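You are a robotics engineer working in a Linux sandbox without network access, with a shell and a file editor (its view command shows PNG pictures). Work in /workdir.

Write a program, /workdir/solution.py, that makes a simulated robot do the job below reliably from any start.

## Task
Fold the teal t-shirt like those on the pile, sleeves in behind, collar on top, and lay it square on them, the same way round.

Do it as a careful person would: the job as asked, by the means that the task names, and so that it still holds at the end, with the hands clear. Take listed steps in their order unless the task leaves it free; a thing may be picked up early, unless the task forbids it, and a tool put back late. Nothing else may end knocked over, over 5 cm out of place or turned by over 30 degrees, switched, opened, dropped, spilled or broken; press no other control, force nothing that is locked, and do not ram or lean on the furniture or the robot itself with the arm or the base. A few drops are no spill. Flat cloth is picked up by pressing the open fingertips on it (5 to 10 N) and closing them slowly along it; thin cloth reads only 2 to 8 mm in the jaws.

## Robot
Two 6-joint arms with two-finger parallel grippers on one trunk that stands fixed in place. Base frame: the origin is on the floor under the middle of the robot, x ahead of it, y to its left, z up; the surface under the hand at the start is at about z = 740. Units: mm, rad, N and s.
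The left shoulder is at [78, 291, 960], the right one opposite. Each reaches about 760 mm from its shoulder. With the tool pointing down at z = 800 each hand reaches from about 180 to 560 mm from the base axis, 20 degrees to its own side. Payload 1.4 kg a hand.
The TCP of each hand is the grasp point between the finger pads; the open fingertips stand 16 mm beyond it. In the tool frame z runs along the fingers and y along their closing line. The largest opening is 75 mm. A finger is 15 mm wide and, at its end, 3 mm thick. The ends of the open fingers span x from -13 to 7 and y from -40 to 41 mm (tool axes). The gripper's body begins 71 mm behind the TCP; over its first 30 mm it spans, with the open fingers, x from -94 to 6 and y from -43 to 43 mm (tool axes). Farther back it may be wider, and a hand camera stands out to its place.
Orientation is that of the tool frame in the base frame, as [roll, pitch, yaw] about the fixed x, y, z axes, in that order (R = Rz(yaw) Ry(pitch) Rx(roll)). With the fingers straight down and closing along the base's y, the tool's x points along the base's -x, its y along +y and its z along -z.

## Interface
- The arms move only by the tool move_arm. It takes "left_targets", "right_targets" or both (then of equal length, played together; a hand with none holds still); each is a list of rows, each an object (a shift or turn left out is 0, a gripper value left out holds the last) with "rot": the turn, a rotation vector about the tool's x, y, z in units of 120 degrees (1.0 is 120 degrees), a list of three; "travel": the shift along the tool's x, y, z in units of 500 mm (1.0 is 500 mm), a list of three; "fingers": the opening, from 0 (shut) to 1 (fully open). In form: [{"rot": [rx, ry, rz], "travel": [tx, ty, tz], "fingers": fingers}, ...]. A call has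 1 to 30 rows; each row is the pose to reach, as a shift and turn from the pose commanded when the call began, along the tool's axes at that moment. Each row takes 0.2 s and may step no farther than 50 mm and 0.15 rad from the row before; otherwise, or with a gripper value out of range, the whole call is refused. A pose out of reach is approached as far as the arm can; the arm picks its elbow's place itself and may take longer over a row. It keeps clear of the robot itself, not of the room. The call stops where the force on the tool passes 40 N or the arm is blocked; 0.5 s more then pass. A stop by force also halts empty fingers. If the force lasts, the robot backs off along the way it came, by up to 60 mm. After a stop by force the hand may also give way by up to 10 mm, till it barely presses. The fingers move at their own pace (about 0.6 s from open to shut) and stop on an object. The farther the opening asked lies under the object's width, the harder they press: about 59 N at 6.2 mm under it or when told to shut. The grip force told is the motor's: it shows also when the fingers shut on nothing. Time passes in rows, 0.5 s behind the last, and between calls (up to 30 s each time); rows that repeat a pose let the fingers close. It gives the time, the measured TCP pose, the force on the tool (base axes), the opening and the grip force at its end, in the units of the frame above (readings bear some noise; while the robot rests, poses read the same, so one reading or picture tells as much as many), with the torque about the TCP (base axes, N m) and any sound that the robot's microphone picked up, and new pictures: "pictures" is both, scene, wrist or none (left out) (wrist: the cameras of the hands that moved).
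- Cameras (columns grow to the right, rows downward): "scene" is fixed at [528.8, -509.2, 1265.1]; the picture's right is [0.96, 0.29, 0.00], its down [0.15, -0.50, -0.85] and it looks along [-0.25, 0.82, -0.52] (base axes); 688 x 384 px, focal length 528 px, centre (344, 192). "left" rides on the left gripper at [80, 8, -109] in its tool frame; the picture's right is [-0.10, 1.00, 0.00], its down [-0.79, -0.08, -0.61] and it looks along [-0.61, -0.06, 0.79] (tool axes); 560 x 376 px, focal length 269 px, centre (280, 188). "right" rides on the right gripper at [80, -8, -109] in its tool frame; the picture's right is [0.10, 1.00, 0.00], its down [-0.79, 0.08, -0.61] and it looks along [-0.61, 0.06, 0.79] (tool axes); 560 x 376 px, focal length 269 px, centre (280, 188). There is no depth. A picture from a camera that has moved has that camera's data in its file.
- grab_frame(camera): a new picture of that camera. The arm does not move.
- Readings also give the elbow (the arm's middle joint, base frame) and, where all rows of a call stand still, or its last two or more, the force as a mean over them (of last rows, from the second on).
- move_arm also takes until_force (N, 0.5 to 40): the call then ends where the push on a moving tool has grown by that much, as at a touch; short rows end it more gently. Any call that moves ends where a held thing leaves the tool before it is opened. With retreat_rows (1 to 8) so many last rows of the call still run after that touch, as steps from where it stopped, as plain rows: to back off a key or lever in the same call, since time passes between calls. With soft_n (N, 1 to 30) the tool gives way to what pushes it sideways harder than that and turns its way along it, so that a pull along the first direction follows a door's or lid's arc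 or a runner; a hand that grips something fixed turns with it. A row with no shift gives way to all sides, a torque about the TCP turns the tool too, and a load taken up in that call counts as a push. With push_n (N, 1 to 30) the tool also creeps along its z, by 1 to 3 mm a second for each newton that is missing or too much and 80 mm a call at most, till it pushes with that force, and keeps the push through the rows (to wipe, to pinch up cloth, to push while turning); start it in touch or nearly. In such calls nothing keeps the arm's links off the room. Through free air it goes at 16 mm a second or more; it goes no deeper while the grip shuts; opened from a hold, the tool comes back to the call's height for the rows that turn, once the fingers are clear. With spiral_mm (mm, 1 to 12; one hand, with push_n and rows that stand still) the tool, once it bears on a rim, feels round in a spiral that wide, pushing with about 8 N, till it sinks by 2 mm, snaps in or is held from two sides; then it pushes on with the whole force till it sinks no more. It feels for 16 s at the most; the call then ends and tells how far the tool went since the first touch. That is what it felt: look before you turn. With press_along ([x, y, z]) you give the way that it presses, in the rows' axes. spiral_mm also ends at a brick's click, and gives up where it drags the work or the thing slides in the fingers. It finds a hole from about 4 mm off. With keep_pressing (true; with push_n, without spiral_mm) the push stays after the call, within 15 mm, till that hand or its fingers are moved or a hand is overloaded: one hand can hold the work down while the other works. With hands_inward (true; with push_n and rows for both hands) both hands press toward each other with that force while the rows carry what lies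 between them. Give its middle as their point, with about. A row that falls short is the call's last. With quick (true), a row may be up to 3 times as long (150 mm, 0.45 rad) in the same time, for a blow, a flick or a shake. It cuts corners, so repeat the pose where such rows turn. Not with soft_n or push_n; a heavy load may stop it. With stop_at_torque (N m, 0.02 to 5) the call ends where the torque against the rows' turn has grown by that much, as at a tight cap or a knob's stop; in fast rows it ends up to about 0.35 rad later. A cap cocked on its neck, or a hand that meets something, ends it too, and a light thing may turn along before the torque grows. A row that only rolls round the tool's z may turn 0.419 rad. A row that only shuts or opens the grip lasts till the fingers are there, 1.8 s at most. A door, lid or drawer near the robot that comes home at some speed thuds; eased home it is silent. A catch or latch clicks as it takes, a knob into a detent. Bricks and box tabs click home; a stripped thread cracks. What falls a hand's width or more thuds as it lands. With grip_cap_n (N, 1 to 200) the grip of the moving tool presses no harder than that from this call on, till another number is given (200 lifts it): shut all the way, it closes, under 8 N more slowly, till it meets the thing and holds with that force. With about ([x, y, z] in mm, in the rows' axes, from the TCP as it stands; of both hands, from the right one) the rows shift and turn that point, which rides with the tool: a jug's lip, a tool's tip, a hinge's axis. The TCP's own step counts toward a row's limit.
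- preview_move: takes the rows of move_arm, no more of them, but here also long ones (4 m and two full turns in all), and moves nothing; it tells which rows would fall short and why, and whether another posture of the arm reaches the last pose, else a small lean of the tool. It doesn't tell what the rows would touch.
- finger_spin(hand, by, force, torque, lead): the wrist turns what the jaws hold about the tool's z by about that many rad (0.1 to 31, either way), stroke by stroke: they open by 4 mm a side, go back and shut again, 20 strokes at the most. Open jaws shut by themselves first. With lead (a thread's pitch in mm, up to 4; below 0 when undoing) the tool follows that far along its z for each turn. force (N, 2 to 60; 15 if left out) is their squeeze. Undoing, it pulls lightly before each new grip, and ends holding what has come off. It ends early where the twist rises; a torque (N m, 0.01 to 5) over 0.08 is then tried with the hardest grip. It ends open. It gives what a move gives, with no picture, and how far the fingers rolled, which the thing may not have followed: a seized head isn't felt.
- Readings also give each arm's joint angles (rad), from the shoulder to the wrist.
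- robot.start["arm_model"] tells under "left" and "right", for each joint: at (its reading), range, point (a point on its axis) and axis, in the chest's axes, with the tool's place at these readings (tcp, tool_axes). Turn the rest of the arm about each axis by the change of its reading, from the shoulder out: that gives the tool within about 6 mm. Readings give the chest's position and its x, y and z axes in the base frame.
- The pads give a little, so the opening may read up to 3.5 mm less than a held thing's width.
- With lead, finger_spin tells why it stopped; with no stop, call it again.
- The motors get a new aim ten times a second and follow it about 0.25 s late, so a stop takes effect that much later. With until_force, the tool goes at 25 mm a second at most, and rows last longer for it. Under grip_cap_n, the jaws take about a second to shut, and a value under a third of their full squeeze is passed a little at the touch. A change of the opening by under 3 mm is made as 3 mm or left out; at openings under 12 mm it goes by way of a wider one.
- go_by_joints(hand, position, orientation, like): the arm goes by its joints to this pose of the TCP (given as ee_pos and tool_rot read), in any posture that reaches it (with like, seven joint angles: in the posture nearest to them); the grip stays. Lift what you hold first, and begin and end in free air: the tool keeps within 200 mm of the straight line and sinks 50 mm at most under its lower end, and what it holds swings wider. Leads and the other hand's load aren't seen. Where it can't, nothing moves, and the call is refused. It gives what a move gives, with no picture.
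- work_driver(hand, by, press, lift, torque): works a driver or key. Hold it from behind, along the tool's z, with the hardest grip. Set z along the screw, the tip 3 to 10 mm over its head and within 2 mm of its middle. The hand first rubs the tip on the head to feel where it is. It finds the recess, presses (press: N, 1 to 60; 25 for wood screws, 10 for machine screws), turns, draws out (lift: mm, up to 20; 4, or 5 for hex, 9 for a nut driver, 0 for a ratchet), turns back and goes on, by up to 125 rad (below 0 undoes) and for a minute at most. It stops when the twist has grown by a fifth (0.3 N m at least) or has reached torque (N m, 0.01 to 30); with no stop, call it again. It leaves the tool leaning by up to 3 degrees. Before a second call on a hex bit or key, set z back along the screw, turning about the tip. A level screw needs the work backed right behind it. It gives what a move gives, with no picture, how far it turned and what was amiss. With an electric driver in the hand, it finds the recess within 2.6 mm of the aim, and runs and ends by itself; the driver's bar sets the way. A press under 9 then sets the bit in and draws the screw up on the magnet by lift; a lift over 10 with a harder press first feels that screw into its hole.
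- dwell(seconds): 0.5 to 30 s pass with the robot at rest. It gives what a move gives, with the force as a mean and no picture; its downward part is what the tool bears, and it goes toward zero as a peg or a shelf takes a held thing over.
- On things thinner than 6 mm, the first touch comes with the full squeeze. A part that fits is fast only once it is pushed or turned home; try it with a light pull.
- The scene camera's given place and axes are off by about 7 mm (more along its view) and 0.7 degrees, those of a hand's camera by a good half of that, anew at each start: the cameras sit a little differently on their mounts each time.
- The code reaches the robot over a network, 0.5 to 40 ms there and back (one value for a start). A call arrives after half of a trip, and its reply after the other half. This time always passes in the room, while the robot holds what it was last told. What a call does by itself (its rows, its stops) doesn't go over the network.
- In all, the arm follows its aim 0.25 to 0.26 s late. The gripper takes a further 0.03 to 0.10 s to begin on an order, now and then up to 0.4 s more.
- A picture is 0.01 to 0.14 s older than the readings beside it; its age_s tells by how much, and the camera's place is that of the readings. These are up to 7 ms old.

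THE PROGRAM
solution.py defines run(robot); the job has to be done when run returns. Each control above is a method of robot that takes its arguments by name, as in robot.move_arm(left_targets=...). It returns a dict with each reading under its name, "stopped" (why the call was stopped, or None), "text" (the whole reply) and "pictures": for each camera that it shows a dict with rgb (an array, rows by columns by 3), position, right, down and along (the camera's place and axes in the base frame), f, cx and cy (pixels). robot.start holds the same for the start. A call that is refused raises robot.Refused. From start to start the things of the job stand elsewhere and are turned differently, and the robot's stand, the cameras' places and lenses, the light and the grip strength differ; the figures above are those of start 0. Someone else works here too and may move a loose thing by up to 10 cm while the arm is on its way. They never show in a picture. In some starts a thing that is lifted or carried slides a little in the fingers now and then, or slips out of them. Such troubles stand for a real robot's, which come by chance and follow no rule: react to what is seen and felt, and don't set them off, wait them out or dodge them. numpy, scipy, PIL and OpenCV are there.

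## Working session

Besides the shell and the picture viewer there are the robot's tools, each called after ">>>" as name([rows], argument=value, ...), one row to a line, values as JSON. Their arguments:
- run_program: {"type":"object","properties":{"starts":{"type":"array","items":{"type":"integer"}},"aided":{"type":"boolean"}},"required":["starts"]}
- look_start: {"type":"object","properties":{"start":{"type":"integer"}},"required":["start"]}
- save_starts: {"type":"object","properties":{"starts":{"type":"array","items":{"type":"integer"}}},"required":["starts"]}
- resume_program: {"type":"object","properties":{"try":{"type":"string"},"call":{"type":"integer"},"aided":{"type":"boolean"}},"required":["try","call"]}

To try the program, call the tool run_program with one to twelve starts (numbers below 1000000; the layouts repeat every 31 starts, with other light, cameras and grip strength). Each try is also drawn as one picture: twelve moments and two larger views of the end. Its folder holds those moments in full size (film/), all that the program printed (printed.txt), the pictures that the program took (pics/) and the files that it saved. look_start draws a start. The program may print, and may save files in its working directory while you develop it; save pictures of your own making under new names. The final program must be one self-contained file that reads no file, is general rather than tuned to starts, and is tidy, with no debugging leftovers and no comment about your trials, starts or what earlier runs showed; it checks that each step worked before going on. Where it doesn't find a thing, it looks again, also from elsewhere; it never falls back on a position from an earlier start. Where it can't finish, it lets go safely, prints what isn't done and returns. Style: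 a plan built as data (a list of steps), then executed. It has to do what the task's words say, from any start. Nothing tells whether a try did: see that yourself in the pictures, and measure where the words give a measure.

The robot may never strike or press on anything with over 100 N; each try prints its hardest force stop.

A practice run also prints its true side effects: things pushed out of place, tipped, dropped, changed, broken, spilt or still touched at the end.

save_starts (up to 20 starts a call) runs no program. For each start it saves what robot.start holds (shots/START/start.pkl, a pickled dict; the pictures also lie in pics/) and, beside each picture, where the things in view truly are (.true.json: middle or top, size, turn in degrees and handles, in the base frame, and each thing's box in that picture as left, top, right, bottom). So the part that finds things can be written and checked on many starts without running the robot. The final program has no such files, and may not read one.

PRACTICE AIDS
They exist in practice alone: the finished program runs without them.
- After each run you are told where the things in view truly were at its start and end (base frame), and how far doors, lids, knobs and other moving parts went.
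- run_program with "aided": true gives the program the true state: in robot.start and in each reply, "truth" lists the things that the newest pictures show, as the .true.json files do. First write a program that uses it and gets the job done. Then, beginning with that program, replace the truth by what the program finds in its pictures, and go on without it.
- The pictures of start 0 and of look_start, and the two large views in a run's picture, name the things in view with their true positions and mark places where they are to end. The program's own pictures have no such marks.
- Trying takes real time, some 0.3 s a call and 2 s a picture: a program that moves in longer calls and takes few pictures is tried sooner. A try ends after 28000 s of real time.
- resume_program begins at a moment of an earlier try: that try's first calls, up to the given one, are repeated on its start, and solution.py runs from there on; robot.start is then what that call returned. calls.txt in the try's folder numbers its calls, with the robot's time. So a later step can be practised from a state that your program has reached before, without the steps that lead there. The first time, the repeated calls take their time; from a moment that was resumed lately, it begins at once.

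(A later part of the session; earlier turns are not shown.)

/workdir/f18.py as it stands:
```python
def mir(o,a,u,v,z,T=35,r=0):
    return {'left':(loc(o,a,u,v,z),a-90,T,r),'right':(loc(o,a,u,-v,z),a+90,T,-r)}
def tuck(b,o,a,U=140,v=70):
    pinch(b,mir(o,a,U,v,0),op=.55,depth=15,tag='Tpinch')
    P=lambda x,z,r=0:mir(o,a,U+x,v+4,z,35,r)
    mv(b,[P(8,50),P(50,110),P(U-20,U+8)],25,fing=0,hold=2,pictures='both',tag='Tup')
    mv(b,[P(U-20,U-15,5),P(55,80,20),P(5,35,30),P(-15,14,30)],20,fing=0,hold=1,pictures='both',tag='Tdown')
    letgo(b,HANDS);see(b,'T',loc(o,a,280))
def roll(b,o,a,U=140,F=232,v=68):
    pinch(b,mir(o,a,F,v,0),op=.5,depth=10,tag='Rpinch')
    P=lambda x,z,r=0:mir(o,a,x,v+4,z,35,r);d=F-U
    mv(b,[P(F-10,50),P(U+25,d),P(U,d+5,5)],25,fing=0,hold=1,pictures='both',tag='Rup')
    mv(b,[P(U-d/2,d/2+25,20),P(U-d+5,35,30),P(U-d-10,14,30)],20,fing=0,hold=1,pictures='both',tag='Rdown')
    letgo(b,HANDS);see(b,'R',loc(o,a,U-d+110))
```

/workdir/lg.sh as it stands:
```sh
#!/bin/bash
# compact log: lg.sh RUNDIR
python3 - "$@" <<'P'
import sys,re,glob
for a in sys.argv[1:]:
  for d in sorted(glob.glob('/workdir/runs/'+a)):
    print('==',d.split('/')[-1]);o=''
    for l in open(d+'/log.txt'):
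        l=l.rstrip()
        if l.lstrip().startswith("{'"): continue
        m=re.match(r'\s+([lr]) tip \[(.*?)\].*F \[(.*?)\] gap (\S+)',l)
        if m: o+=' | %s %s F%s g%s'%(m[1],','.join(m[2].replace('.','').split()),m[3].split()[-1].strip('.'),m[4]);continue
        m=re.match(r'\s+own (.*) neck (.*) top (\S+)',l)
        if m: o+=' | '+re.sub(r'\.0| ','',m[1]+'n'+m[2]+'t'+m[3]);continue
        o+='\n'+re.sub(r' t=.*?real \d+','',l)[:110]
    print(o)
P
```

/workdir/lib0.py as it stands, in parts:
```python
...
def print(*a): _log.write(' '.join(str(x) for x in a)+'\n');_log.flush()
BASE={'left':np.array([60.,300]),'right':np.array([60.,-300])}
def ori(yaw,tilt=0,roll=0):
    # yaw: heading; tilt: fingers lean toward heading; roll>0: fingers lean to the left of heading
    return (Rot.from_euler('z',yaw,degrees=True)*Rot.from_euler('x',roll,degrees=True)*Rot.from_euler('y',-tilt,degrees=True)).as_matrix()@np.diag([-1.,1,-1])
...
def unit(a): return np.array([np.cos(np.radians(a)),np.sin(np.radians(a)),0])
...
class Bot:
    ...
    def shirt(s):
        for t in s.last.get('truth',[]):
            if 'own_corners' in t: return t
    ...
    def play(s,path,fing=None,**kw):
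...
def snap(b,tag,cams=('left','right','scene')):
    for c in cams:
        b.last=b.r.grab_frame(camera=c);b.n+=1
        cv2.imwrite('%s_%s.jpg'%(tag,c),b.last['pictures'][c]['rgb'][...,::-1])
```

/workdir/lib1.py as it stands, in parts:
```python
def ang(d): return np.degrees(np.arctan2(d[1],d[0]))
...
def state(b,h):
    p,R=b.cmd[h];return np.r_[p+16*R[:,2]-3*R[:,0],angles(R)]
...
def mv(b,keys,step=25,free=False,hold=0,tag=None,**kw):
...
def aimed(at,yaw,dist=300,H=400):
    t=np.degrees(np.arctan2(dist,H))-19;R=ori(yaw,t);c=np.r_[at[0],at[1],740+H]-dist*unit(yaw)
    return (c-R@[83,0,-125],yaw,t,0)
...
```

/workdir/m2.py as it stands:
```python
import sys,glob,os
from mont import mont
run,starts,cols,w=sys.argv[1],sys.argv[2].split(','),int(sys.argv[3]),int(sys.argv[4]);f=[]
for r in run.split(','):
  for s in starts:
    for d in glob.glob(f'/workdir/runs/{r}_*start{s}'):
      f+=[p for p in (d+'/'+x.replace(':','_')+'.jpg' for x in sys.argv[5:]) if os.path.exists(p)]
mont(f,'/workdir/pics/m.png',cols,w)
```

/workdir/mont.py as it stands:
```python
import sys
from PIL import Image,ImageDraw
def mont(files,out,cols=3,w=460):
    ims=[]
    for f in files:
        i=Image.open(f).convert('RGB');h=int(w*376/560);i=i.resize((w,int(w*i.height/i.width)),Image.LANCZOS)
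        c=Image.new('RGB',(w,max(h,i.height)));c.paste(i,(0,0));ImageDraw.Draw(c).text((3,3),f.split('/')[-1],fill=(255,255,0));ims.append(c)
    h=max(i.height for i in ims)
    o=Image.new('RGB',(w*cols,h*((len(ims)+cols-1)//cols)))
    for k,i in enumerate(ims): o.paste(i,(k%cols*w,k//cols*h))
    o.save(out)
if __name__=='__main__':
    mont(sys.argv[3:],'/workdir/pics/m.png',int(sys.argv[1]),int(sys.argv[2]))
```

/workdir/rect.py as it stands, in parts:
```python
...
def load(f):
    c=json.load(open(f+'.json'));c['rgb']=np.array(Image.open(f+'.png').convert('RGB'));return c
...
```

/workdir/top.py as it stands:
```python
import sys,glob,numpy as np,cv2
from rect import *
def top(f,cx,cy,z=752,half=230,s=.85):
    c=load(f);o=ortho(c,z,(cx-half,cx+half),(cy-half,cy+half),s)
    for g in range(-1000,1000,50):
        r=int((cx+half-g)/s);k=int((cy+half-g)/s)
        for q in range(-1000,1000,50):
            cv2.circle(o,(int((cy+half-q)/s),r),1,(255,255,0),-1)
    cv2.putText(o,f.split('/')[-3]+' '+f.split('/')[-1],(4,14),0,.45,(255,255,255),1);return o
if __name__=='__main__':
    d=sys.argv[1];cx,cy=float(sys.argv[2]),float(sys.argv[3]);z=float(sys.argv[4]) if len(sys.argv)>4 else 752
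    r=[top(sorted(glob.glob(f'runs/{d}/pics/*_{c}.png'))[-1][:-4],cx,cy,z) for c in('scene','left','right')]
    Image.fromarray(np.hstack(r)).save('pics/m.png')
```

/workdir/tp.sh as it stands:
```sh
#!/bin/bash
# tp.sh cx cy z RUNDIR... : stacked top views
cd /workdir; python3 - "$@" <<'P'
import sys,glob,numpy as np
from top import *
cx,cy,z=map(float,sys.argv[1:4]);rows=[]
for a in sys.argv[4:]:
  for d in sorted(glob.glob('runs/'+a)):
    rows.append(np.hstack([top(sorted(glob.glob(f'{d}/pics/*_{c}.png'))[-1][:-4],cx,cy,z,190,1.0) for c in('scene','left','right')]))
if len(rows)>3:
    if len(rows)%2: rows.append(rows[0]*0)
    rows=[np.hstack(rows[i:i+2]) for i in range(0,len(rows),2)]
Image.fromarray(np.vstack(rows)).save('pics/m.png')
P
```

View /workdir/pics/m.png

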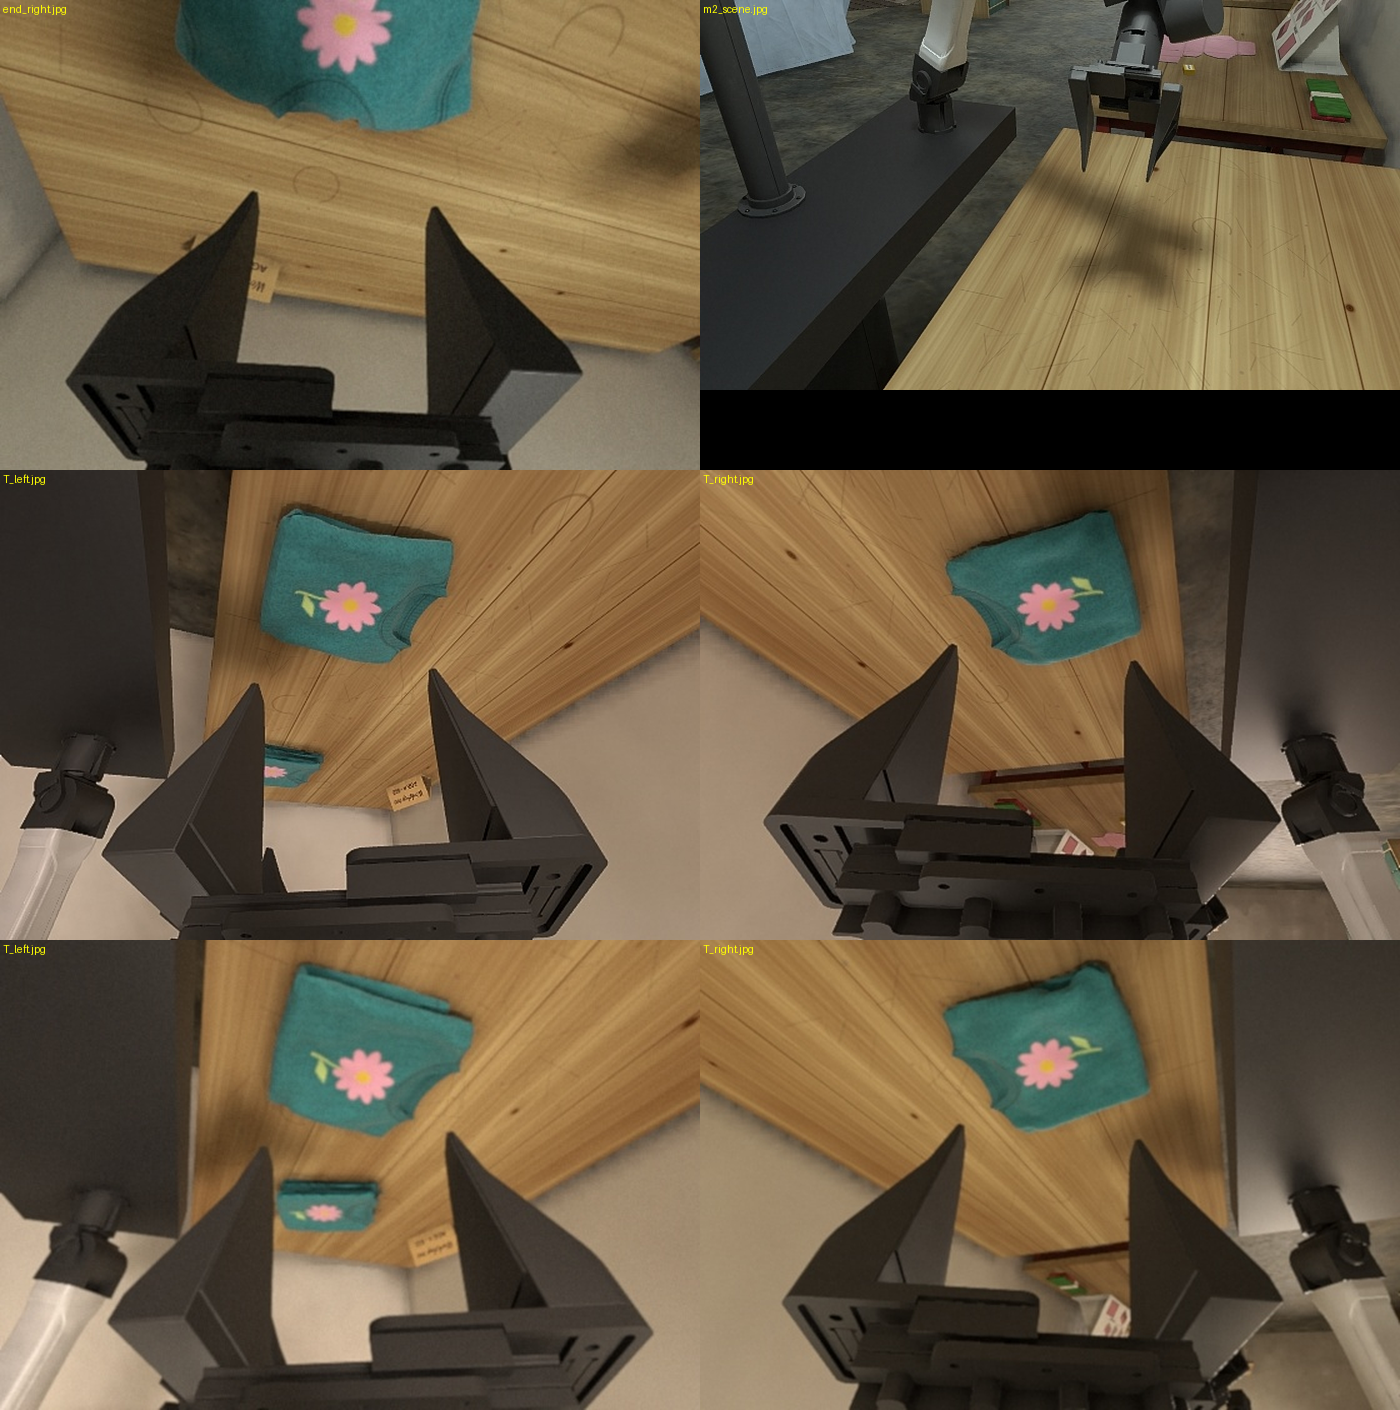

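```bash
cd /workdir && for r in 031_start16 033_start12 032_start11 029_start16; do tail -n 3 runs/$r/calls.txt | cut -c1-200; done; python3 - <<'P'
import json,numpy as np
for s in range(31):
    T=json.load(open(f'shots/{s}/pics/000_scene.true.json'))['things']
    c=np.array(T[0]['own_corners']);o=(c[0]+c[1])/2;d=np.array(T[0]['neck'])-o
    p=[t for t in T if t['name'].startswith('folded')]
    print(s,o[:2],round(np.degrees(np.arctan2(d[1],d[0]))),[(t['centre'],t['yaw']+90) for t in p],p[0]['size'] if p else '',[t['name'] for t in T[1:] if not t['name'].startswith('folded')])
P
```

```text
38 80.0 s move_arm
39 81.2 s move_arm
40 82.9 s move_arm
38 82.5 s move_arm
39 83.8 s move_arm
40 85.8 s move_arm
29 69.5 s move_arm
30 70.7 s move_arm
31 72.7 s move_arm
38 83.4 s move_arm
39 84.5 s move_arm
40 86.3 s move_arm
0 [259.  -9.] 8 [([380.0, -452.0, 771.0], 0.0), ([390.0, -449.0, 750.0], -2.0)] [189.0, 229.0, 21.0] []
1 [276.    3.5] -3 [([409.0, -442.0, 771.0], -11.0), ([418.0, -444.0, 750.0], -14.0)] [189.0, 229.0, 21.0] []
2 [252.  -30.5] -7 [([432.0, -429.0, 771.0], -27.0)] [189.0, 229.0, 21.0] []
3 [237.   16.5] 13 [([461.0, -310.0, 771.0], 21.0), ([469.0, -301.0, 750.0], 18.0)] [189.0, 229.0, 21.0] []
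4 [ 241.5 -136. ] 8 [([429.0, -439.0, 771.0], 22.0), ([437.0, -431.0, 750.0], 20.0)] [189.0, 229.0, 21.0] []
5 [304.5   5. ] 19 [([452.0, -422.0, 771.0], -18.0), ([461.0, -420.0, 750.0], -21.0)] [189.0, 229.0, 21.0] []
6 [287. -76.] -3 [([420.0, -410.0, 771.0], 0.0), ([430.0, -407.0, 750.0], -2.0)] [189.0, 229.0, 21.0] []
7 [ 243. -132.] 4 []  []
8 [202.5  55.5] 9 [([394.0, -436.0, 771.0], 28.0), ([400.0, -432.0, 750.0], 26.0)] [189.0, 229.0, 21.0] []
9 [ 219.5 -114.5] 0 [([498.0, -509.0, 771.0], 34.0), ([503.0, -504.0, 750.0], 31.0)] [189.0, 229.0, 21.0] []
10 [225.5  52.5] 5 [([394.0, -312.0, 771.0], -10.0), ([404.0, -315.0, 750.0], -13.0)] [189.0, 229.0, 21.0] []
11 [206.  15.] 3 [([281.0, -466.0, 771.0], -17.0), ([291.0, -465.0, 750.0], -19.0)] [189.0, 229.0, 21.0] []
12 [254.5 122.5] 1 [([447.0, -378.0, 771.0], 20.0), ([456.0, -369.0, 750.0], 17.0)] [189.0, 229.0, 21.0] []
13 [282.5 -31.5] 20 [([325.0, -325.0, 771.0], 10.0), ([336.0, -313.0, 750.0], 7.0)] [189.0, 229.0, 21.0] []
14 [233.  112.5] -2 [([373.0, -301.0, 771.0], 7.0), ([385.0, -292.0, 750.0], 4.0)] [189.0, 229.0, 21.0] []
15 [221.  -51.5] 17 [([451.0, -367.0, 771.0], -16.0), ([460.0, -366.0, 750.0], -19.0)] [189.0, 229.0, 21.0] []
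16 [ 350.5 -134. ] 26 [([392.0, -545.0, 771.0], -6.0), ([402.0, -548.0, 750.0], -8.0)] [189.0, 229.0, 21.0] []
17 [ 185.5 -103.5] 0 []  []
18 [272.5  -9. ] 13 [([457.0, -308.0, 771.0], -30.0), ([466.0, -305.0, 750.0], -33.0)] [189.0, 229.0, 21.0] []
19 [290. -41.] -4 []  []
20 [245.5 -50. ] 9 [([429.0, -432.0, 771.0], 30.0), ([435.0, -427.0, 750.0], 28.0)] [189.0, 229.0, 21.0] []
21 [182.5  26.5] -6 [([373.0, -413.0, 771.0], -11.0), ([383.0, -415.0, 750.0], -13.0)] [189.0, 229.0, 21.0] []
22 [262.5  66.5] 0 []  []
23 [258.  -55.5] 14 [([379.0, -361.0, 771.0], -23.0), ([388.0, -356.0, 750.0], -26.0)] [189.0, 229.0, 21.0] []
24 [185. -71.] -2 [([439.0, -493.0, 771.0], 4.0), ([450.0, -487.0, 750.0], 1.0)] [189.0, 229.0, 21.0] []
25 [213.5  67.5] 1 [([419.0, -483.0, 771.0], 22.0), ([427.0, -475.0, 750.0], 20.0)] [189.0, 229.0, 21.0] []
26 [295.    9.5] 18 [([497.0, -367.0, 771.0], -19.0), ([506.0, -365.0, 750.0], -21.0)] [189.0, 229.0, 21.0] []
27 [275.5 -88.5] 23 [([419.0, -449.0, 771.0], -4.0), ([429.0, -450.0, 750.0], -7.0)] [189.0, 229.0, 21.0] []
28 [ 266.  -126.5] 14 []  []
29 [240.5 116. ] -4 [([482.0, -442.0, 771.0], -10.0), ([491.0, -444.0, 750.0], -13.0)] [189.0, 229.0, 21.0] []
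30 [ 275. -109.] -3 [([379.0, -407.0, 771.0], -12.0), ([389.0, -409.0, 750.0], -15.0)] [189.0, 229.0, 21.0] []
```

```bash
cd /workdir && ./lg.sh 014_start0; python3 m2.py 014 0 3 520 c1:right c2:right l2:right c2:scene l2:scene l2:left m0:left m1:left m2:left m0:right m1:right m2:right
```

```text
== 014_start0

c0 call 3 | l 604,235,845 F-1 g74.7 | r 519,-120,761 F4 g60.0
c1 call 4 | l 604,235,845 F1 g74.7 | r 503,-83,761 F4 g60.0 | [[458,131,742],[554,-45,750],[566,-3,741],[471,90,745]]n[526,64,742]t781
c2 call 5 | l 604,235,845 F0 g74.7 | r 497,-84,757 F2 g5.4 | [[458,131,742],[552,-49,750],[567,-7,741],[471,90,745]]n[527,62,742]t781
l0 call 6 | l 604,235,845 F-1 g74.7 | r 505,-102,790 F1 g5.4 | [[459,130,743],[555,-73,752],[574,-38,741],[471,89,745]]n[544,37,742]t808
l1 call 8 | l 605,235,845 F1 g74.7 | r 508,-116,807 F-2 g5.4 | [[469,115,745],[554,-94,762],[572,-65,741],[480,73,745]]n[550,15,742]t825
l2 call 10 | l 605,235,845 F0 g74.7 | r 514,-130,837 F-1 g5.4 | [[486,90,745],[556,-119,788],[568,-100,756],[495,47,745]]n[561,-18,745]t855
m0 call 12 | l 605,235,845 F-0 g74.7 | r 435,-330,834 F-1 g5.4 | [[493,-111,746],[479,-328,785],[494,-314,752],[485,-154,745]]n[521,-239,742]t854
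m0 call 13 | l 432,52,947 F-1 g74.7 | r 435,-330,834 F-1 g5.4 | [[493,-111,746],[480,-328,786],[495,-314,752],[485,-154,745]]n[521,-239,742]t854
m1 call 14 | l 432,52,947 F1 g74.7 | r 407,-420,825 F1 g5.4 | [[491,-191,746],[470,-405,789],[496,-382,768],[478,-232,745]]n[505,-321,745]t846
m2 call 16 | l 432,52,947 F2 g74.7 | r 393,-528,807 F1 g5.4 | [[492,-290,748],[466,-510,787],[496,-483,777],[480,-330,757]]n[505,-416,768]t831
end call 21 | l 399,5,998 F-3 g74.7 | r 423,-420,1018 F-1 g75.0 | [[492,-290,747],[466,-509,786],[496,-482,777],[480,-330,757]]n[506,-415,767]t825
```

View /workdir/pics/m.png

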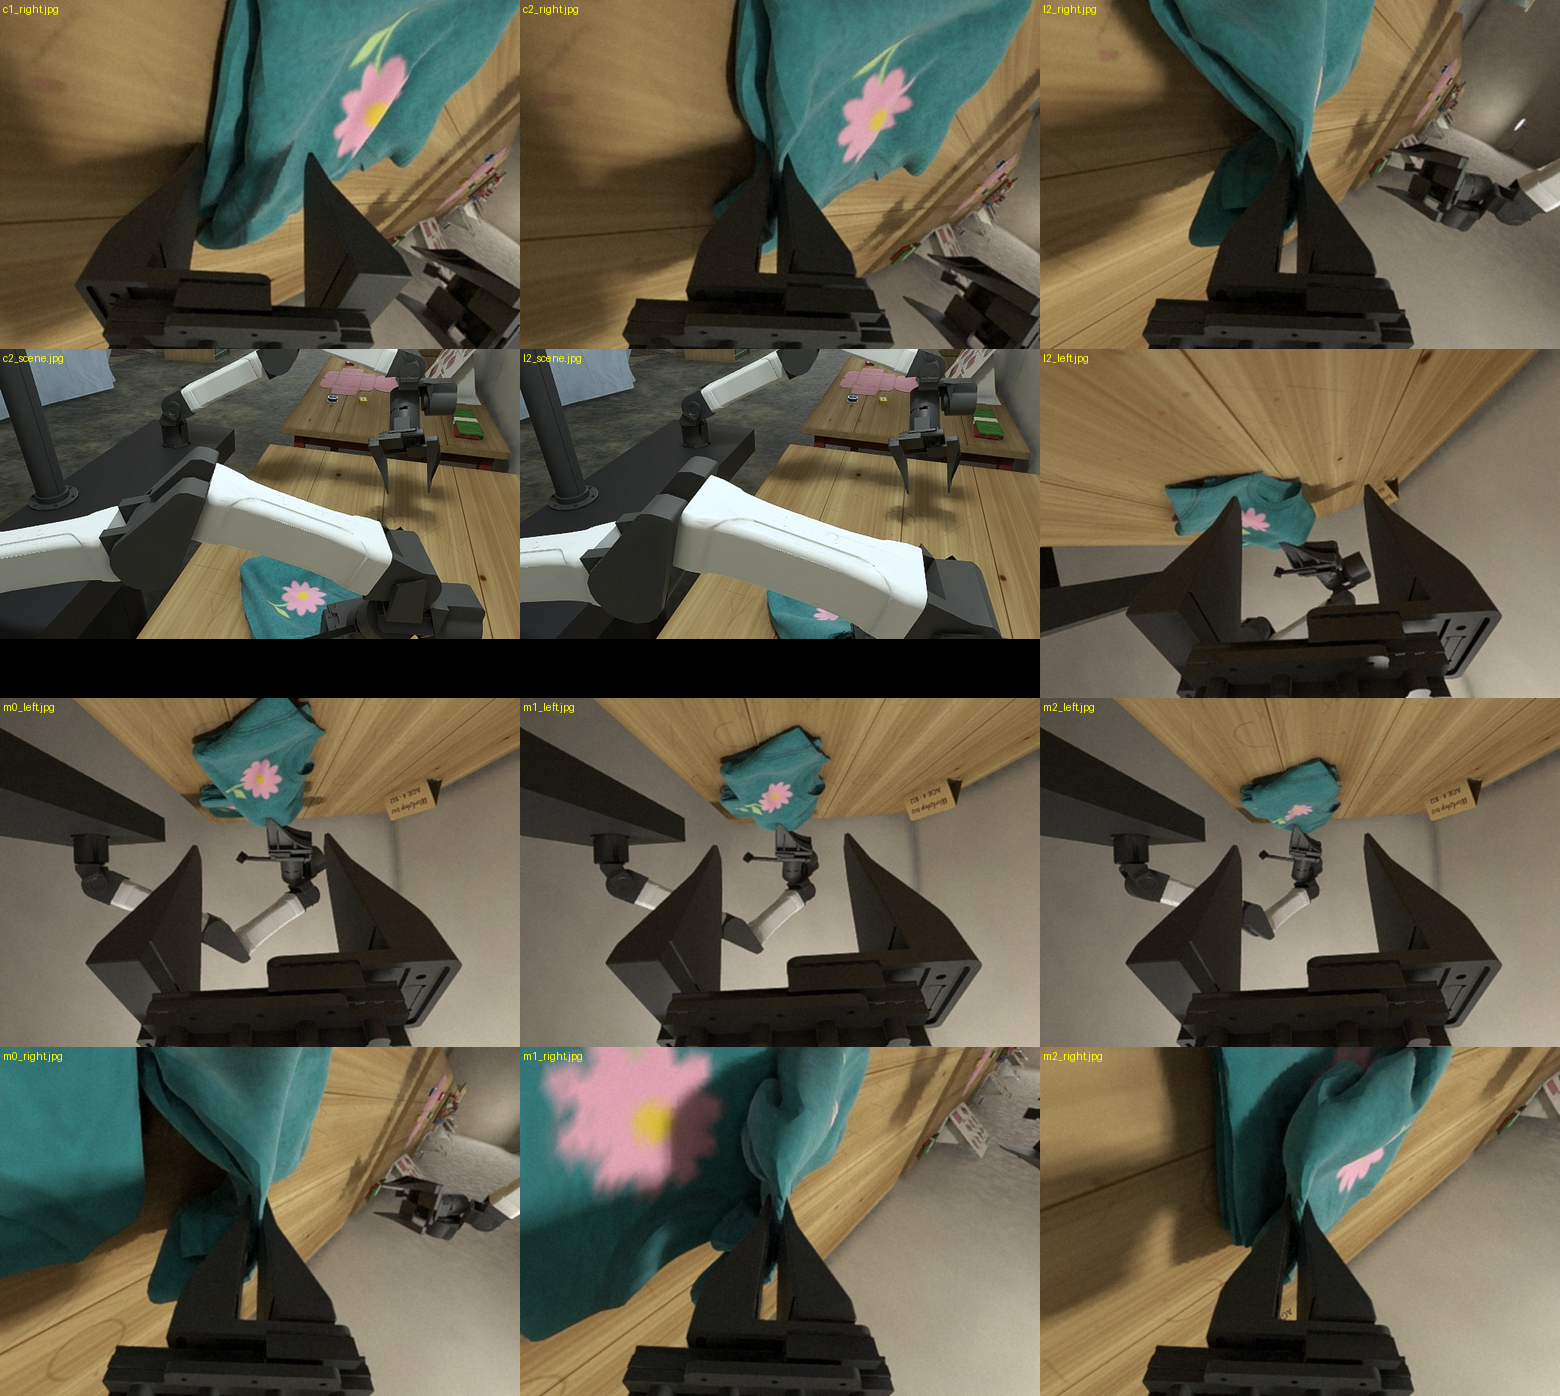

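```bash
cd /workdir && ./lg.sh 031_start16 033_start12 032_start11 029_start16 | grep -E '^(==|T call)'; ./tp.sh 370 0 755 031_start16 033_start12 032_start11; cat runs/031_start16/printed.txt | head -c 1500
```

```text
== 031_start16
T call 11 | l 293,171,1028 F-2 g74.5 | r 290,-143,1030 F-1 g74.9 | [[416,45,741],[447,-15,741],[426,48,763],[430,-5,754]]n[484,15,742]t774
== 033_start12
T call 11 | l 283,146,1030 F-4 g75.2 | r 281,-166,1033 F-5 g74.8 | [[429,48,747],[424,-48,742],[410,3,754],[420,-25,753]]n[472,-18,742]t776
== 032_start11
T call 11 | l 286,156,1028 F-1 g74.8 | r 282,-161,1034 F-3 g75.0 | [[420,67,744],[419,-52,742],[426,-23,741],[422,-23,746]]n[477,17,742]t774
== 029_start16
T call 11 | l 293,170,1028 F-3 g74.9 | r 290,-142,1031 F-1 g74.9 | [[427,57,744],[428,-33,744],[440,60,747],[426,-26,749]]n[503,14,742]t774
```

View /workdir/pics/m.png

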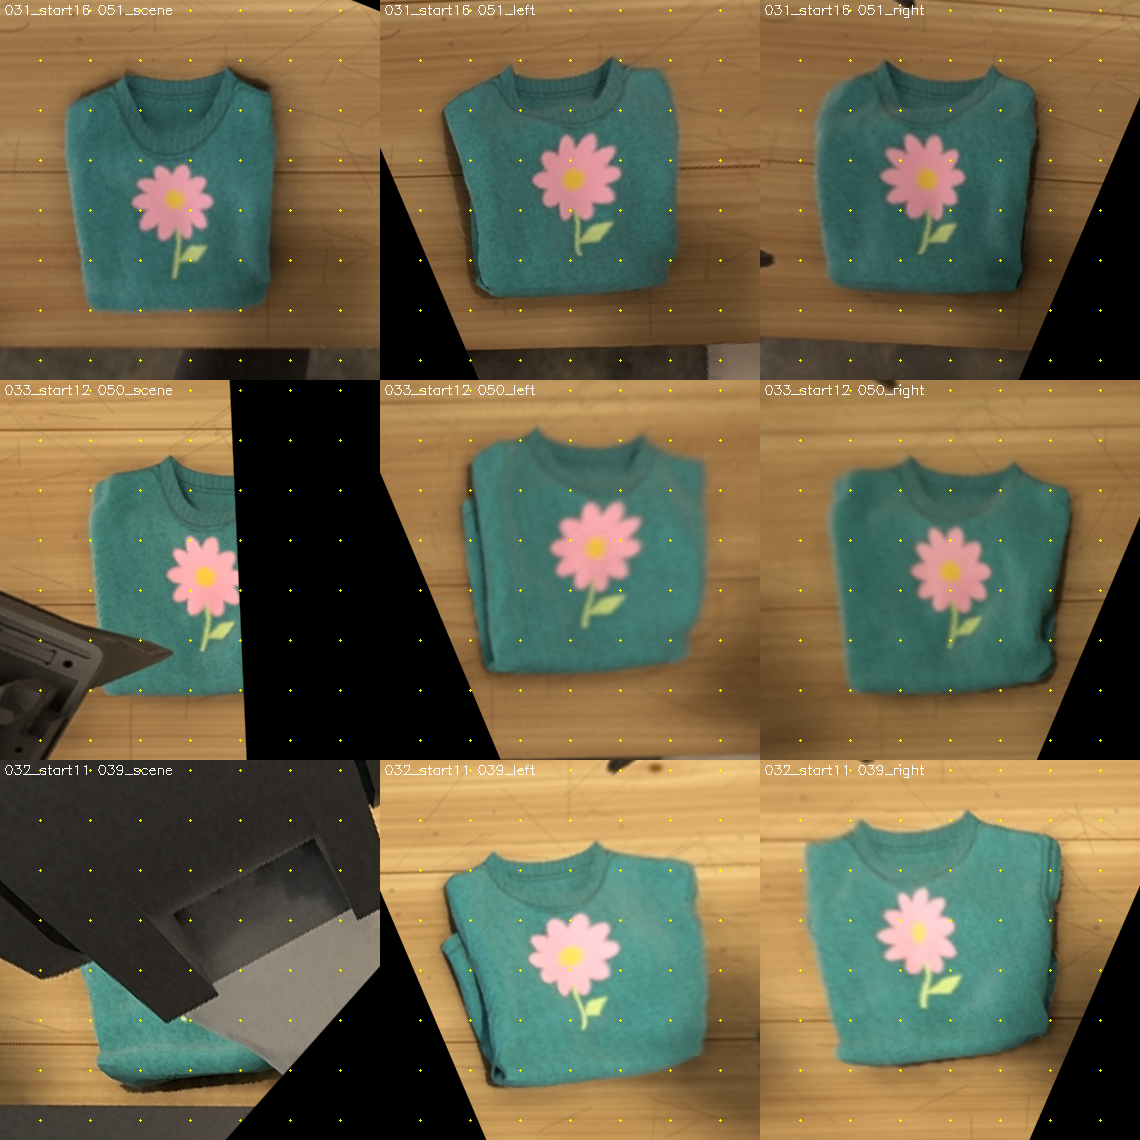

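```bash
cd /workdir && cat > f25.py <<'E'
def pile(b):
    for t in b.last.get('truth',[]):
        if t['name'].startswith('folded') and t['centre'][2]>765: return np.r_[t['centre'][:2],740.],t['yaw']+90
def clamp(b,edge,a,roll=45,op=.8,ins=35,tilt=10,dp=8,tag='c'):
    w=unit(a+90);R=ori(a,tilt,roll);off=R[:,1]*op*37.5*(1 if R[2,1]>0 else -1)
    k=lambda x,z:{'right':(edge+x*w+z*Z+off,a,tilt,roll)}
    mv(b,k(-25,90),45,free=True,fing=op);mv(b,[k(-25,15),k(-20,-dp)],20,fing=op,hold=1,tag=tag+'0')
    mv(b,k(ins,-dp),10,fing=op,hold=1,pictures='both',tag=tag+'1')
    mv(b,{'right':(edge+ins*w+10*Z,a,tilt,roll)},8,fing=0,hold=3,pictures='both',tag=tag+'2')
    return edge+ins*w
def trail(pts,phi,L):
    A=pts[0][:2]-L*unit(phi)[:2];out=[]
    for p,q in zip(pts,pts[1:]):
        n=int(np.linalg.norm(q-p)/4)+1
        for i in range(1,n+1):
            g=p+(q-p)*i/n;d=g[:2]-A;A=g[:2]-L*d/np.linalg.norm(d);out.append(np.r_[g,ang(d)])
    return np.array(out)
def steer(G0,a,G1,p,L=140,D=170):
    from scipy.optimize import brentq
    W=lambda s:G1+D*unit(p+90)+s*unit(p)
    s=brentq(lambda s:trail([G0,W(s),G1],a-90,L)[-1,3]-(p-90),-250,250);print('steer',s,W(s))
    return trail([G0,W(s),G1],a-90,L)
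def topview(b,at,tag):
    y=ang(at[:2]-BASE['right'])
    mv(b,{'right':aimed(at,y,120,330)},45,free=True,fing=1,hold=1,pictures='both',tag=tag)
E
cat > e25.py <<'E'
def run(robot):
    b=Bot(robot);t=b.shirt();print(b.last['truth']);n=t['neck'][0]
    c,a,hw,P,p,mode={484:([372,12],2,95,[392,-545],-6,'full'),503:([380,12],0,93,[392,-545],-6,'low'),472:([362,-12],0,102,[447,-378],20,'low')}[int(n)]
    c=np.r_[c,740.];P=np.r_[P,740.]
    mv(b,{'left':aimed((c+P)/2,-80,330,330)},48,free=True,fing=1)
    G0=clamp(b,c-hw*unit(a+90),a);G1=P-(hw-35)*unit(p+90)
    def go(keys,tag,step=20):
        mv(b,[{'right':k} for k in keys],step,fing=0,hold=1,pictures='both',tag=tag);snap(b,tag,['left'])
    if mode=='full':
        go([(G0+60*Z,a,10,55),(G0+120*Z+30*unit(a+90),a,10,55)],'l0')
        go([(G0+210*Z+60*unit(a+90),a,10,55)],'l1')
        go([(G1+230*Z+130*unit(p+90),p,10,55)],'m0',35)
        go([(G1+150*Z+80*unit(p+90),p,10,55)],'m1')
        go([(G1+100*Z+25*unit(p+90),p,10,55),(G1+58*Z,p,10,55)],'m2')
    else:
        go([(G0+45*Z,a,10,55)],'l0')
        go([(G0+80*Z,a,10,62)],'l1')
        T=steer(G0,a,G1,p);N=len(T);K=lambda i,z=80:(T[i,:3]+z*Z,T[i,3]+90,10,62)
        go([K(i) for i in range(10,N-45,8)],'m0',33)
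        go([K(i) for i in range(N-45,N-15,8)],'m1',33)
        go([K(N-8,72),K(N-1,56)],'m2')
    b.play({'right':[b.cmd['right']]},fing=.3);x=state(b,'right');w=np.r_[unit(p-90),0,0,0]
    mv(b,[{'right':x+25*w},{'right':x+60*w+[0,0,10,0,0,0]},{'right':x+70*w+[0,0,100,0,0,-20]}],15,free=True)
    topview(b,P,'end');snap(b,'end',['left']);print(b.last['truth'])
E
cat lib0.py col.py lib1.py f14.py f16.py f18.py f25.py e25.py > solution.py
```

```text
(no output)
```

>>> resume_program(try="031_start16", call=40, aided=true)

```text
start 16: the program ran to its end; ended at 115 s after 19 calls; force stops 1, the hardest at 40 N; side effects: none; picture: runs/035_start16/film.png
truly, at the start (base frame, mm): teal t-shirt middle [559.0, -33.0, 742.0], its own corners (two of the hem, then the upper outer ends) [[278.0, 16.0, 742.0], [423.0, -284.0, 742.0], [772.0, -211.0, 743.0], [552.0, 244.0, 743.0]], the middle of its top edge [741.0, 55.0, 742.0], 100% lying open; folded teal t-shirt middle [392.0, -545.0, 771.0], turned -96.0 degrees; folded teal t-shirt middle [402.0, -548.0, 750.0], turned -98.0 degrees
truly, at the end (base frame, mm): teal t-shirt middle [369.0, 17.0, 753.0], its own corners (two of the hem, then the upper outer ends) [[416.0, 45.0, 741.0], [447.0, -15.0, 741.0], [426.0, 48.0, 763.0], [430.0, -5.0, 754.0]], the middle of its top edge [484.0, 15.0, 742.0], 30% lying open; folded teal t-shirt middle [392.0, -545.0, 771.0], turned -96.0 degrees; folded teal t-shirt middle [402.0, -548.0, 750.0], turned -98.0 degrees
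```

>>> resume_program(try="029_start16", call=40, aided=true)

```text
start 16: the program ran to its end; ended at 115 s after 19 calls; force stops 2, the hardest at 45 N; side effects: none; picture: runs/036_start16/film.png
truly, at the start (base frame, mm): teal t-shirt middle [559.0, -33.0, 742.0], its own corners (two of the hem, then the upper outer ends) [[278.0, 16.0, 742.0], [423.0, -284.0, 742.0], [772.0, -211.0, 743.0], [552.0, 244.0, 743.0]], the middle of its top edge [741.0, 55.0, 742.0], 100% lying open; folded teal t-shirt middle [392.0, -545.0, 771.0], turned -96.0 degrees; folded teal t-shirt middle [402.0, -548.0, 750.0], turned -98.0 degrees
truly, at the end (base frame, mm): teal t-shirt middle [369.0, 16.0, 752.0], its own corners (two of the hem, then the upper outer ends) [[427.0, 57.0, 744.0], [428.0, -33.0, 744.0], [440.0, 60.0, 747.0], [426.0, -26.0, 749.0]], the middle of its top edge [503.0, 14.0, 742.0], 32% lying open; folded teal t-shirt middle [392.0, -545.0, 771.0], turned -96.0 degrees; folded teal t-shirt middle [402.0, -548.0, 750.0], turned -98.0 degrees
```

>>> resume_program(try="033_start12", call=40, aided=true)

```text
start 12: the program ran to its end; ended at 109 s after 19 calls; force stops 2, the hardest at 40 N; side effects: none; picture: runs/037_start12/film.png
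truly, at the start (base frame, mm): teal t-shirt middle [486.0, 127.0, 742.0], its own corners (two of the hem, then the upper outer ends) [[251.0, 289.0, 742.0], [258.0, -44.0, 742.0], [606.0, -123.0, 743.0], [596.0, 382.0, 743.0]], the middle of its top edge [689.0, 131.0, 742.0], 100% lying open; folded teal t-shirt middle [447.0, -378.0, 771.0], turned -70.0 degrees; folded teal t-shirt middle [456.0, -369.0, 750.0], turned -73.0 degrees
truly, at the end (base frame, mm): teal t-shirt middle [447.0, -355.0, 791.0], its own corners (two of the hem, then the upper outer ends) [[512.0, -283.0, 788.0], [525.0, -403.0, 783.0], [499.0, -346.0, 795.0], [512.0, -362.0, 790.0]], the middle of its top edge [562.0, -365.0, 783.0], 31% lying open; folded teal t-shirt middle [447.0, -378.0, 771.0], turned -70.0 degrees; folded teal t-shirt middle [456.0, -369.0, 750.0], turned -73.0 degrees; workshop tees sign middle [780.0, -450.0, 776.0], turned -106.0 degrees
```

```bash
cd /workdir && ./lg.sh 035* 036* 037* | cut -c1-260; grep -h NOTE runs/035*/log.txt | head -3; python3 m2.py 035,037 16,12 4 400 c1:right c2:right l1:right l1:left m0:left m1:left m2:left end:right
```

```text
== 035_start16

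[{'name': 'teal t-shirt', 'centre': [369.0, 17.0, 753.0], 'corners': [[265.0, 95.0, 758.0], [272.0, -75.0, 755
TIGHT None [  45.  200.  330.   89.  137.  318.   -4.  306. -125.  983.   43.   19.
   10.]
NOTE ['stopped in row 5 (right hand): the force on the tool passed its limit at 40 N (the readings are from af
c0 call 3 stopped in row 5 (right hand): the force on the tool passed its limit at 40 N (the readings are from | l 451,13,914 F-4 g74.5 | r 362,-22,930 F1 g63.5
c1 call 4 | l 476,73,874 F-19 g74.1 | r 400,16,856 F24 g61.9 | [[416,45,741],[447,-15,741],[426,48,763],[430,-5,754]]n[484,15,742]t774
c2 call 5 | l 486,61,868 F-22 g74.5 | r 402,12,866 F24 g16.3 | [[416,45,741],[447,-15,741],[426,48,763],[430,-5,754]]n[484,15,742]t774
l0 call 6 | l 462,37,869 F-15 g74.1 | r 364,-3,901 F10 g12.2 | [[416,45,741],[447,-15,741],[426,48,763],[430,-5,754]]n[484,15,742]t774
TIGHT l1 [ 45. 200. 330. 121. 156. 191.   5. 372.   6. 932.   2.   6.  64.]
l1 call 8 | l 468,51,891 F-8 g73.7 | r 362,5,948 F3 g0.0 | [[416,45,741],[447,-15,741],[426,48,763],[430,-5,754]]n[484,15,742]t774
TIGHT m0 [ 45. 200. 330. 137. 197. 266.   1. 376. -58. 953.  12.  17.  27.]
m0 call 10 | l 440,13,905 F-2 g74.5 | r 383,-476,989 F-1 g0.0 | [[416,45,741],[447,-15,741],[426,48,763],[430,-5,754]]n[484,15,742]t774
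m1 call 12 | l 440,13,905 F-3 g74.5 | r 373,-527,915 F-1 g0.0 | [[416,45,741],[447,-15,741],[426,48,763],[430,-5,754]]n[484,15,742]t774
m2 call 14 | l 440,13,905 F-3 g74.5 | r 360,-611,828 F0 g0.0 | [[416,45,741],[447,-15,741],[426,48,763],[430,-5,754]]n[484,15,742]t774
end call 18 | l 440,12,906 F-2 g74.5 | r 342,-523,967 F-1 g74.5 | [[416,45,741],[447,-15,741],[426,48,763],[430,-5,754]]n[484,15,742]t774
[{'name': 'teal t-shirt', 'centre': [369.0, 17.0, 753.0], 'corners': [[265.0, 95.0, 758.0], [272.0, -75.0, 755
== 036_start16

[{'name': 'teal t-shirt', 'centre': [369.0, 16.0, 752.0], 'corners': [[266.0, 103.0, 752.0], [268.0, -77.0, 75
TIGHT None [  41.  203.  331.   86.  138.  323.   -5.  308. -131.  986.   45.   19.
    8.]
NOTE ['stopped in row 5 (right hand): the force on the tool passed its limit at 41 N (the readings are from af
c0 call 3 stopped in row 5 (right hand): the force on the tool passed its limit at 41 N (the readings are from | l 458,15,911 F-5 g74.9 | r 368,-21,926 F1 g60.4
c1 call 4 | l 483,73,873 F-19 g74.5 | r 408,17,855 F22 g61.9 | [[427,57,744],[428,-33,744],[440,60,747],[426,-26,749]]n[503,14,742]t774
c2 call 5 | l 492,59,867 F-21 g74.5 | r 409,13,863 F24 g16.7 | [[427,57,744],[428,-33,744],[440,60,747],[426,-26,749]]n[503,14,742]t774
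l0 call 6 | l 483,42,865 F-19 g74.9 | r 394,-3,877 F20 g13.3 | [[427,57,744],[428,-33,744],[440,60,747],[426,-26,749]]n[503,14,742]t774
l1 call 8 | l 473,29,863 F-18 g74.9 | r 381,-14,886 F16 g12.2 | [[427,57,744],[428,-33,744],[440,60,747],[426,-26,749]]n[503,14,742]t774
steer 14.48970226799218 [ 418.11751405 -435.12813403  740.        ]
NOTE ['stopped in row 6 (right hand): the force on the tool passed its limit at 45 N (the readings are from af
m0 call 10 stopped in row 6 (right hand): the force on the tool passed its limit at 45 N (the readings are fro | l 487,-29,869 F-1 g74.9 | r 371,-80,910 F1 g9.5 | [[427,57,744],[428,-33,744],[440,60,747],[426,-26,749]]n[503,14,742]t774
m1 call 12 | l 480,-26,867 F-1 g74.9 | r 396,-528,835 F-0 g0.0 | [[427,57,744],[428,-33,744],[440,60,747],[426,-26,749]]n[503,14,742]t774
m2 call 14 | l 480,-26,867 F-1 g74.9 | r 375,-607,813 F1 g0.0 | [[427,57,744],[428,-33,744],[440,60,747],[426,-26,749]]n[503,14,742]t774
end call 18 | l 480,-26,867 F-1 g74.9 | r 358,-522,960 F-1 g74.9 | [[427,57,744],[428,-33,744],[440,60,747],[426,-26,749]]n[503,14,742]t774
[{'name': 'teal t-shirt', 'centre': [369.0, 16.0, 752.0], 'corners': [[266.0, 103.0, 752.0], [268.0, -77.0, 75
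== 037_start12

[{'name': 'teal t-shirt', 'centre': [354.0, -7.0, 752.0], 'corners': [[257.0, -98.0, 760.0], [452.0, -126.0, 7
NOTE ['stopped in row 7 (right hand): the force on the tool passed its limit at 40 N (the readings are from af
c0 call 3 stopped in row 7 (right hand): the force on the tool passed its limit at 40 N (the readings are from | l 373,10,993 F1 g75.2 | r 372,-118,765 F0 g60.0
c1 call 4 | l 373,10,993 F-0 g75.2 | r 373,-91,763 F23 g60.0 | [[429,48,747],[424,-48,742],[410,3,754],[420,-25,753]]n[472,-18,742]t776
NOTE ['stopped in row 2 (right hand): the force on the tool passed its limit at 40 N (the readings are from af
c2 call 5 stopped in row 2 (right hand): the force on the tool passed its limit at 40 N (the readings are from | l 373,10,993 F-1 g75.2 | r 369,-77,758 F-1 g40.8 | [[429,47,747],[424,-48,742],[410,3,754],[418,-25,753]]n[468,-20,742]t778
l0 call 6 | l 373,10,993 F-0 g75.2 | r 362,-82,779 F-2 g6.4 | [[428,46,747],[421,-68,742],[406,-4,753],[415,-31,757]]n[460,-34,742]t797
l1 call 8 | l 373,10,993 F-1 g75.2 | r 363,-82,813 F-3 g6.4 | [[428,38,747],[429,-92,769],[404,-15,759],[415,-34,771]]n[455,-47,749]t828
steer -16.47454853071902 [ 396.29091355 -286.84628751  740.        ]
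m0 call 10 | l 373,10,993 F-0 g75.2 | r 395,-281,824 F0 g6.4 | [[446,-159,747],[467,-278,788],[429,-214,766],[442,-229,779]]n[484,-239,759]t841
m1 call 12 | l 373,10,993 F1 g75.2 | r 433,-369,827 F-0 g6.4 | [[481,-234,760],[499,-357,788],[462,-283,795],[477,-301,798]]n[523,-308,783]t847
m2 call 14 | l 373,10,993 F-0 g75.2 | r 469,-437,805 F1 g6.0 | [[512,-284,788],[525,-403,783],[498,-347,796],[512,-363,791]]n[560,-367,783]t829
end call 18 | l 373,10,993 F-0 g75.2 | r 409,-371,945 F-2 g75.2 | [[512,-283,788],[525,-403,783],[499,-346,795],[512,-362,790]]n[562,-365,783]t822
[{'name': 'teal t-shirt', 'centre': [447.0, -355.0, 791.0], 'corners': [[342.0, -271.0, 779.0], [365.0, -439.0
NOTE ['stopped in row 5 (right hand): the force on the tool passed its limit at 40 N (the readings are from after the stop) (hand on the other arm); the commanded pose is now the measured one']
```

View /workdir/pics/m.png

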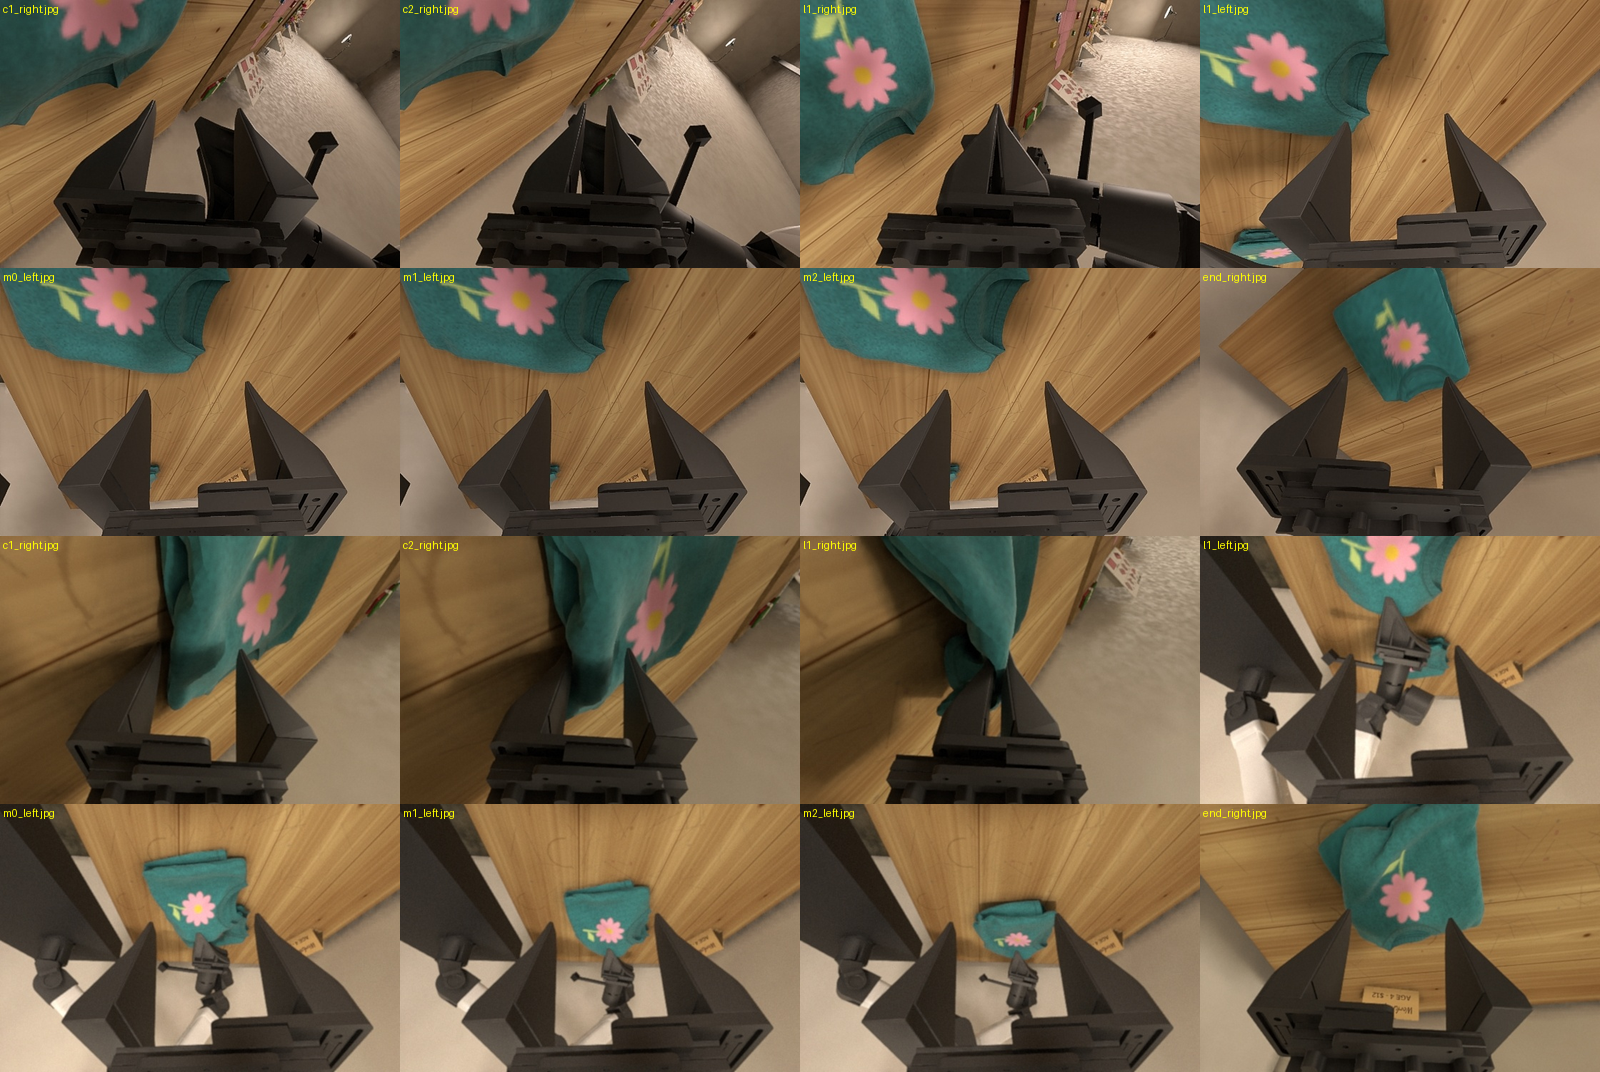

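```bash
cd /workdir; python3 m2.py 037 12 3 560 l1:left l1:right m0:right m1:right m2:right end:right m0:scene m2:scene end:scene; tail -n 1 runs/037_start12/log.txt
```

```text
[{'name': 'teal t-shirt', 'centre': [447.0, -355.0, 791.0], 'corners': [[342.0, -271.0, 779.0], [365.0, -439.0, 794.0], [547.0, -469.0, 770.0], [537.0, -243.0, 780.0]], 'top_z': 822.0, 'own_corners': [[512.0, -283.0, 788.0], [525.0, -403.0, 783.0], [499.0, -346.0, 795.0], [512.0, -362.0, 790.0]], 'lies_open': 0.31, 'neck': [562.0, -365.0, 783.0]}, {'name': 'folded teal t-shirt', 'centre': [447.0, -378.0, 771.0], 'size': [189.0, 229.0, 21.0], 'yaw': -70.0, 'tilt': 0, 'foot_top_z': [761.0, 782.0]}, {'name': 'folded teal t-shirt', 'centre': [456.0, -369.0, 750.0], 'size': [189.0, 229.0, 21.0], 'yaw': -73.0, 'tilt': 0, 'foot_top_z': [738.0, 762.0]}, {'name': 'workshop tees sign', 'centre': [780.0, -450.0, 776.0], 'size': [150.0, 54.0, 71.0], 'yaw': -106.0, 'tilt': 0, 'foot_top_z': [740.0, 811.0]}]
```

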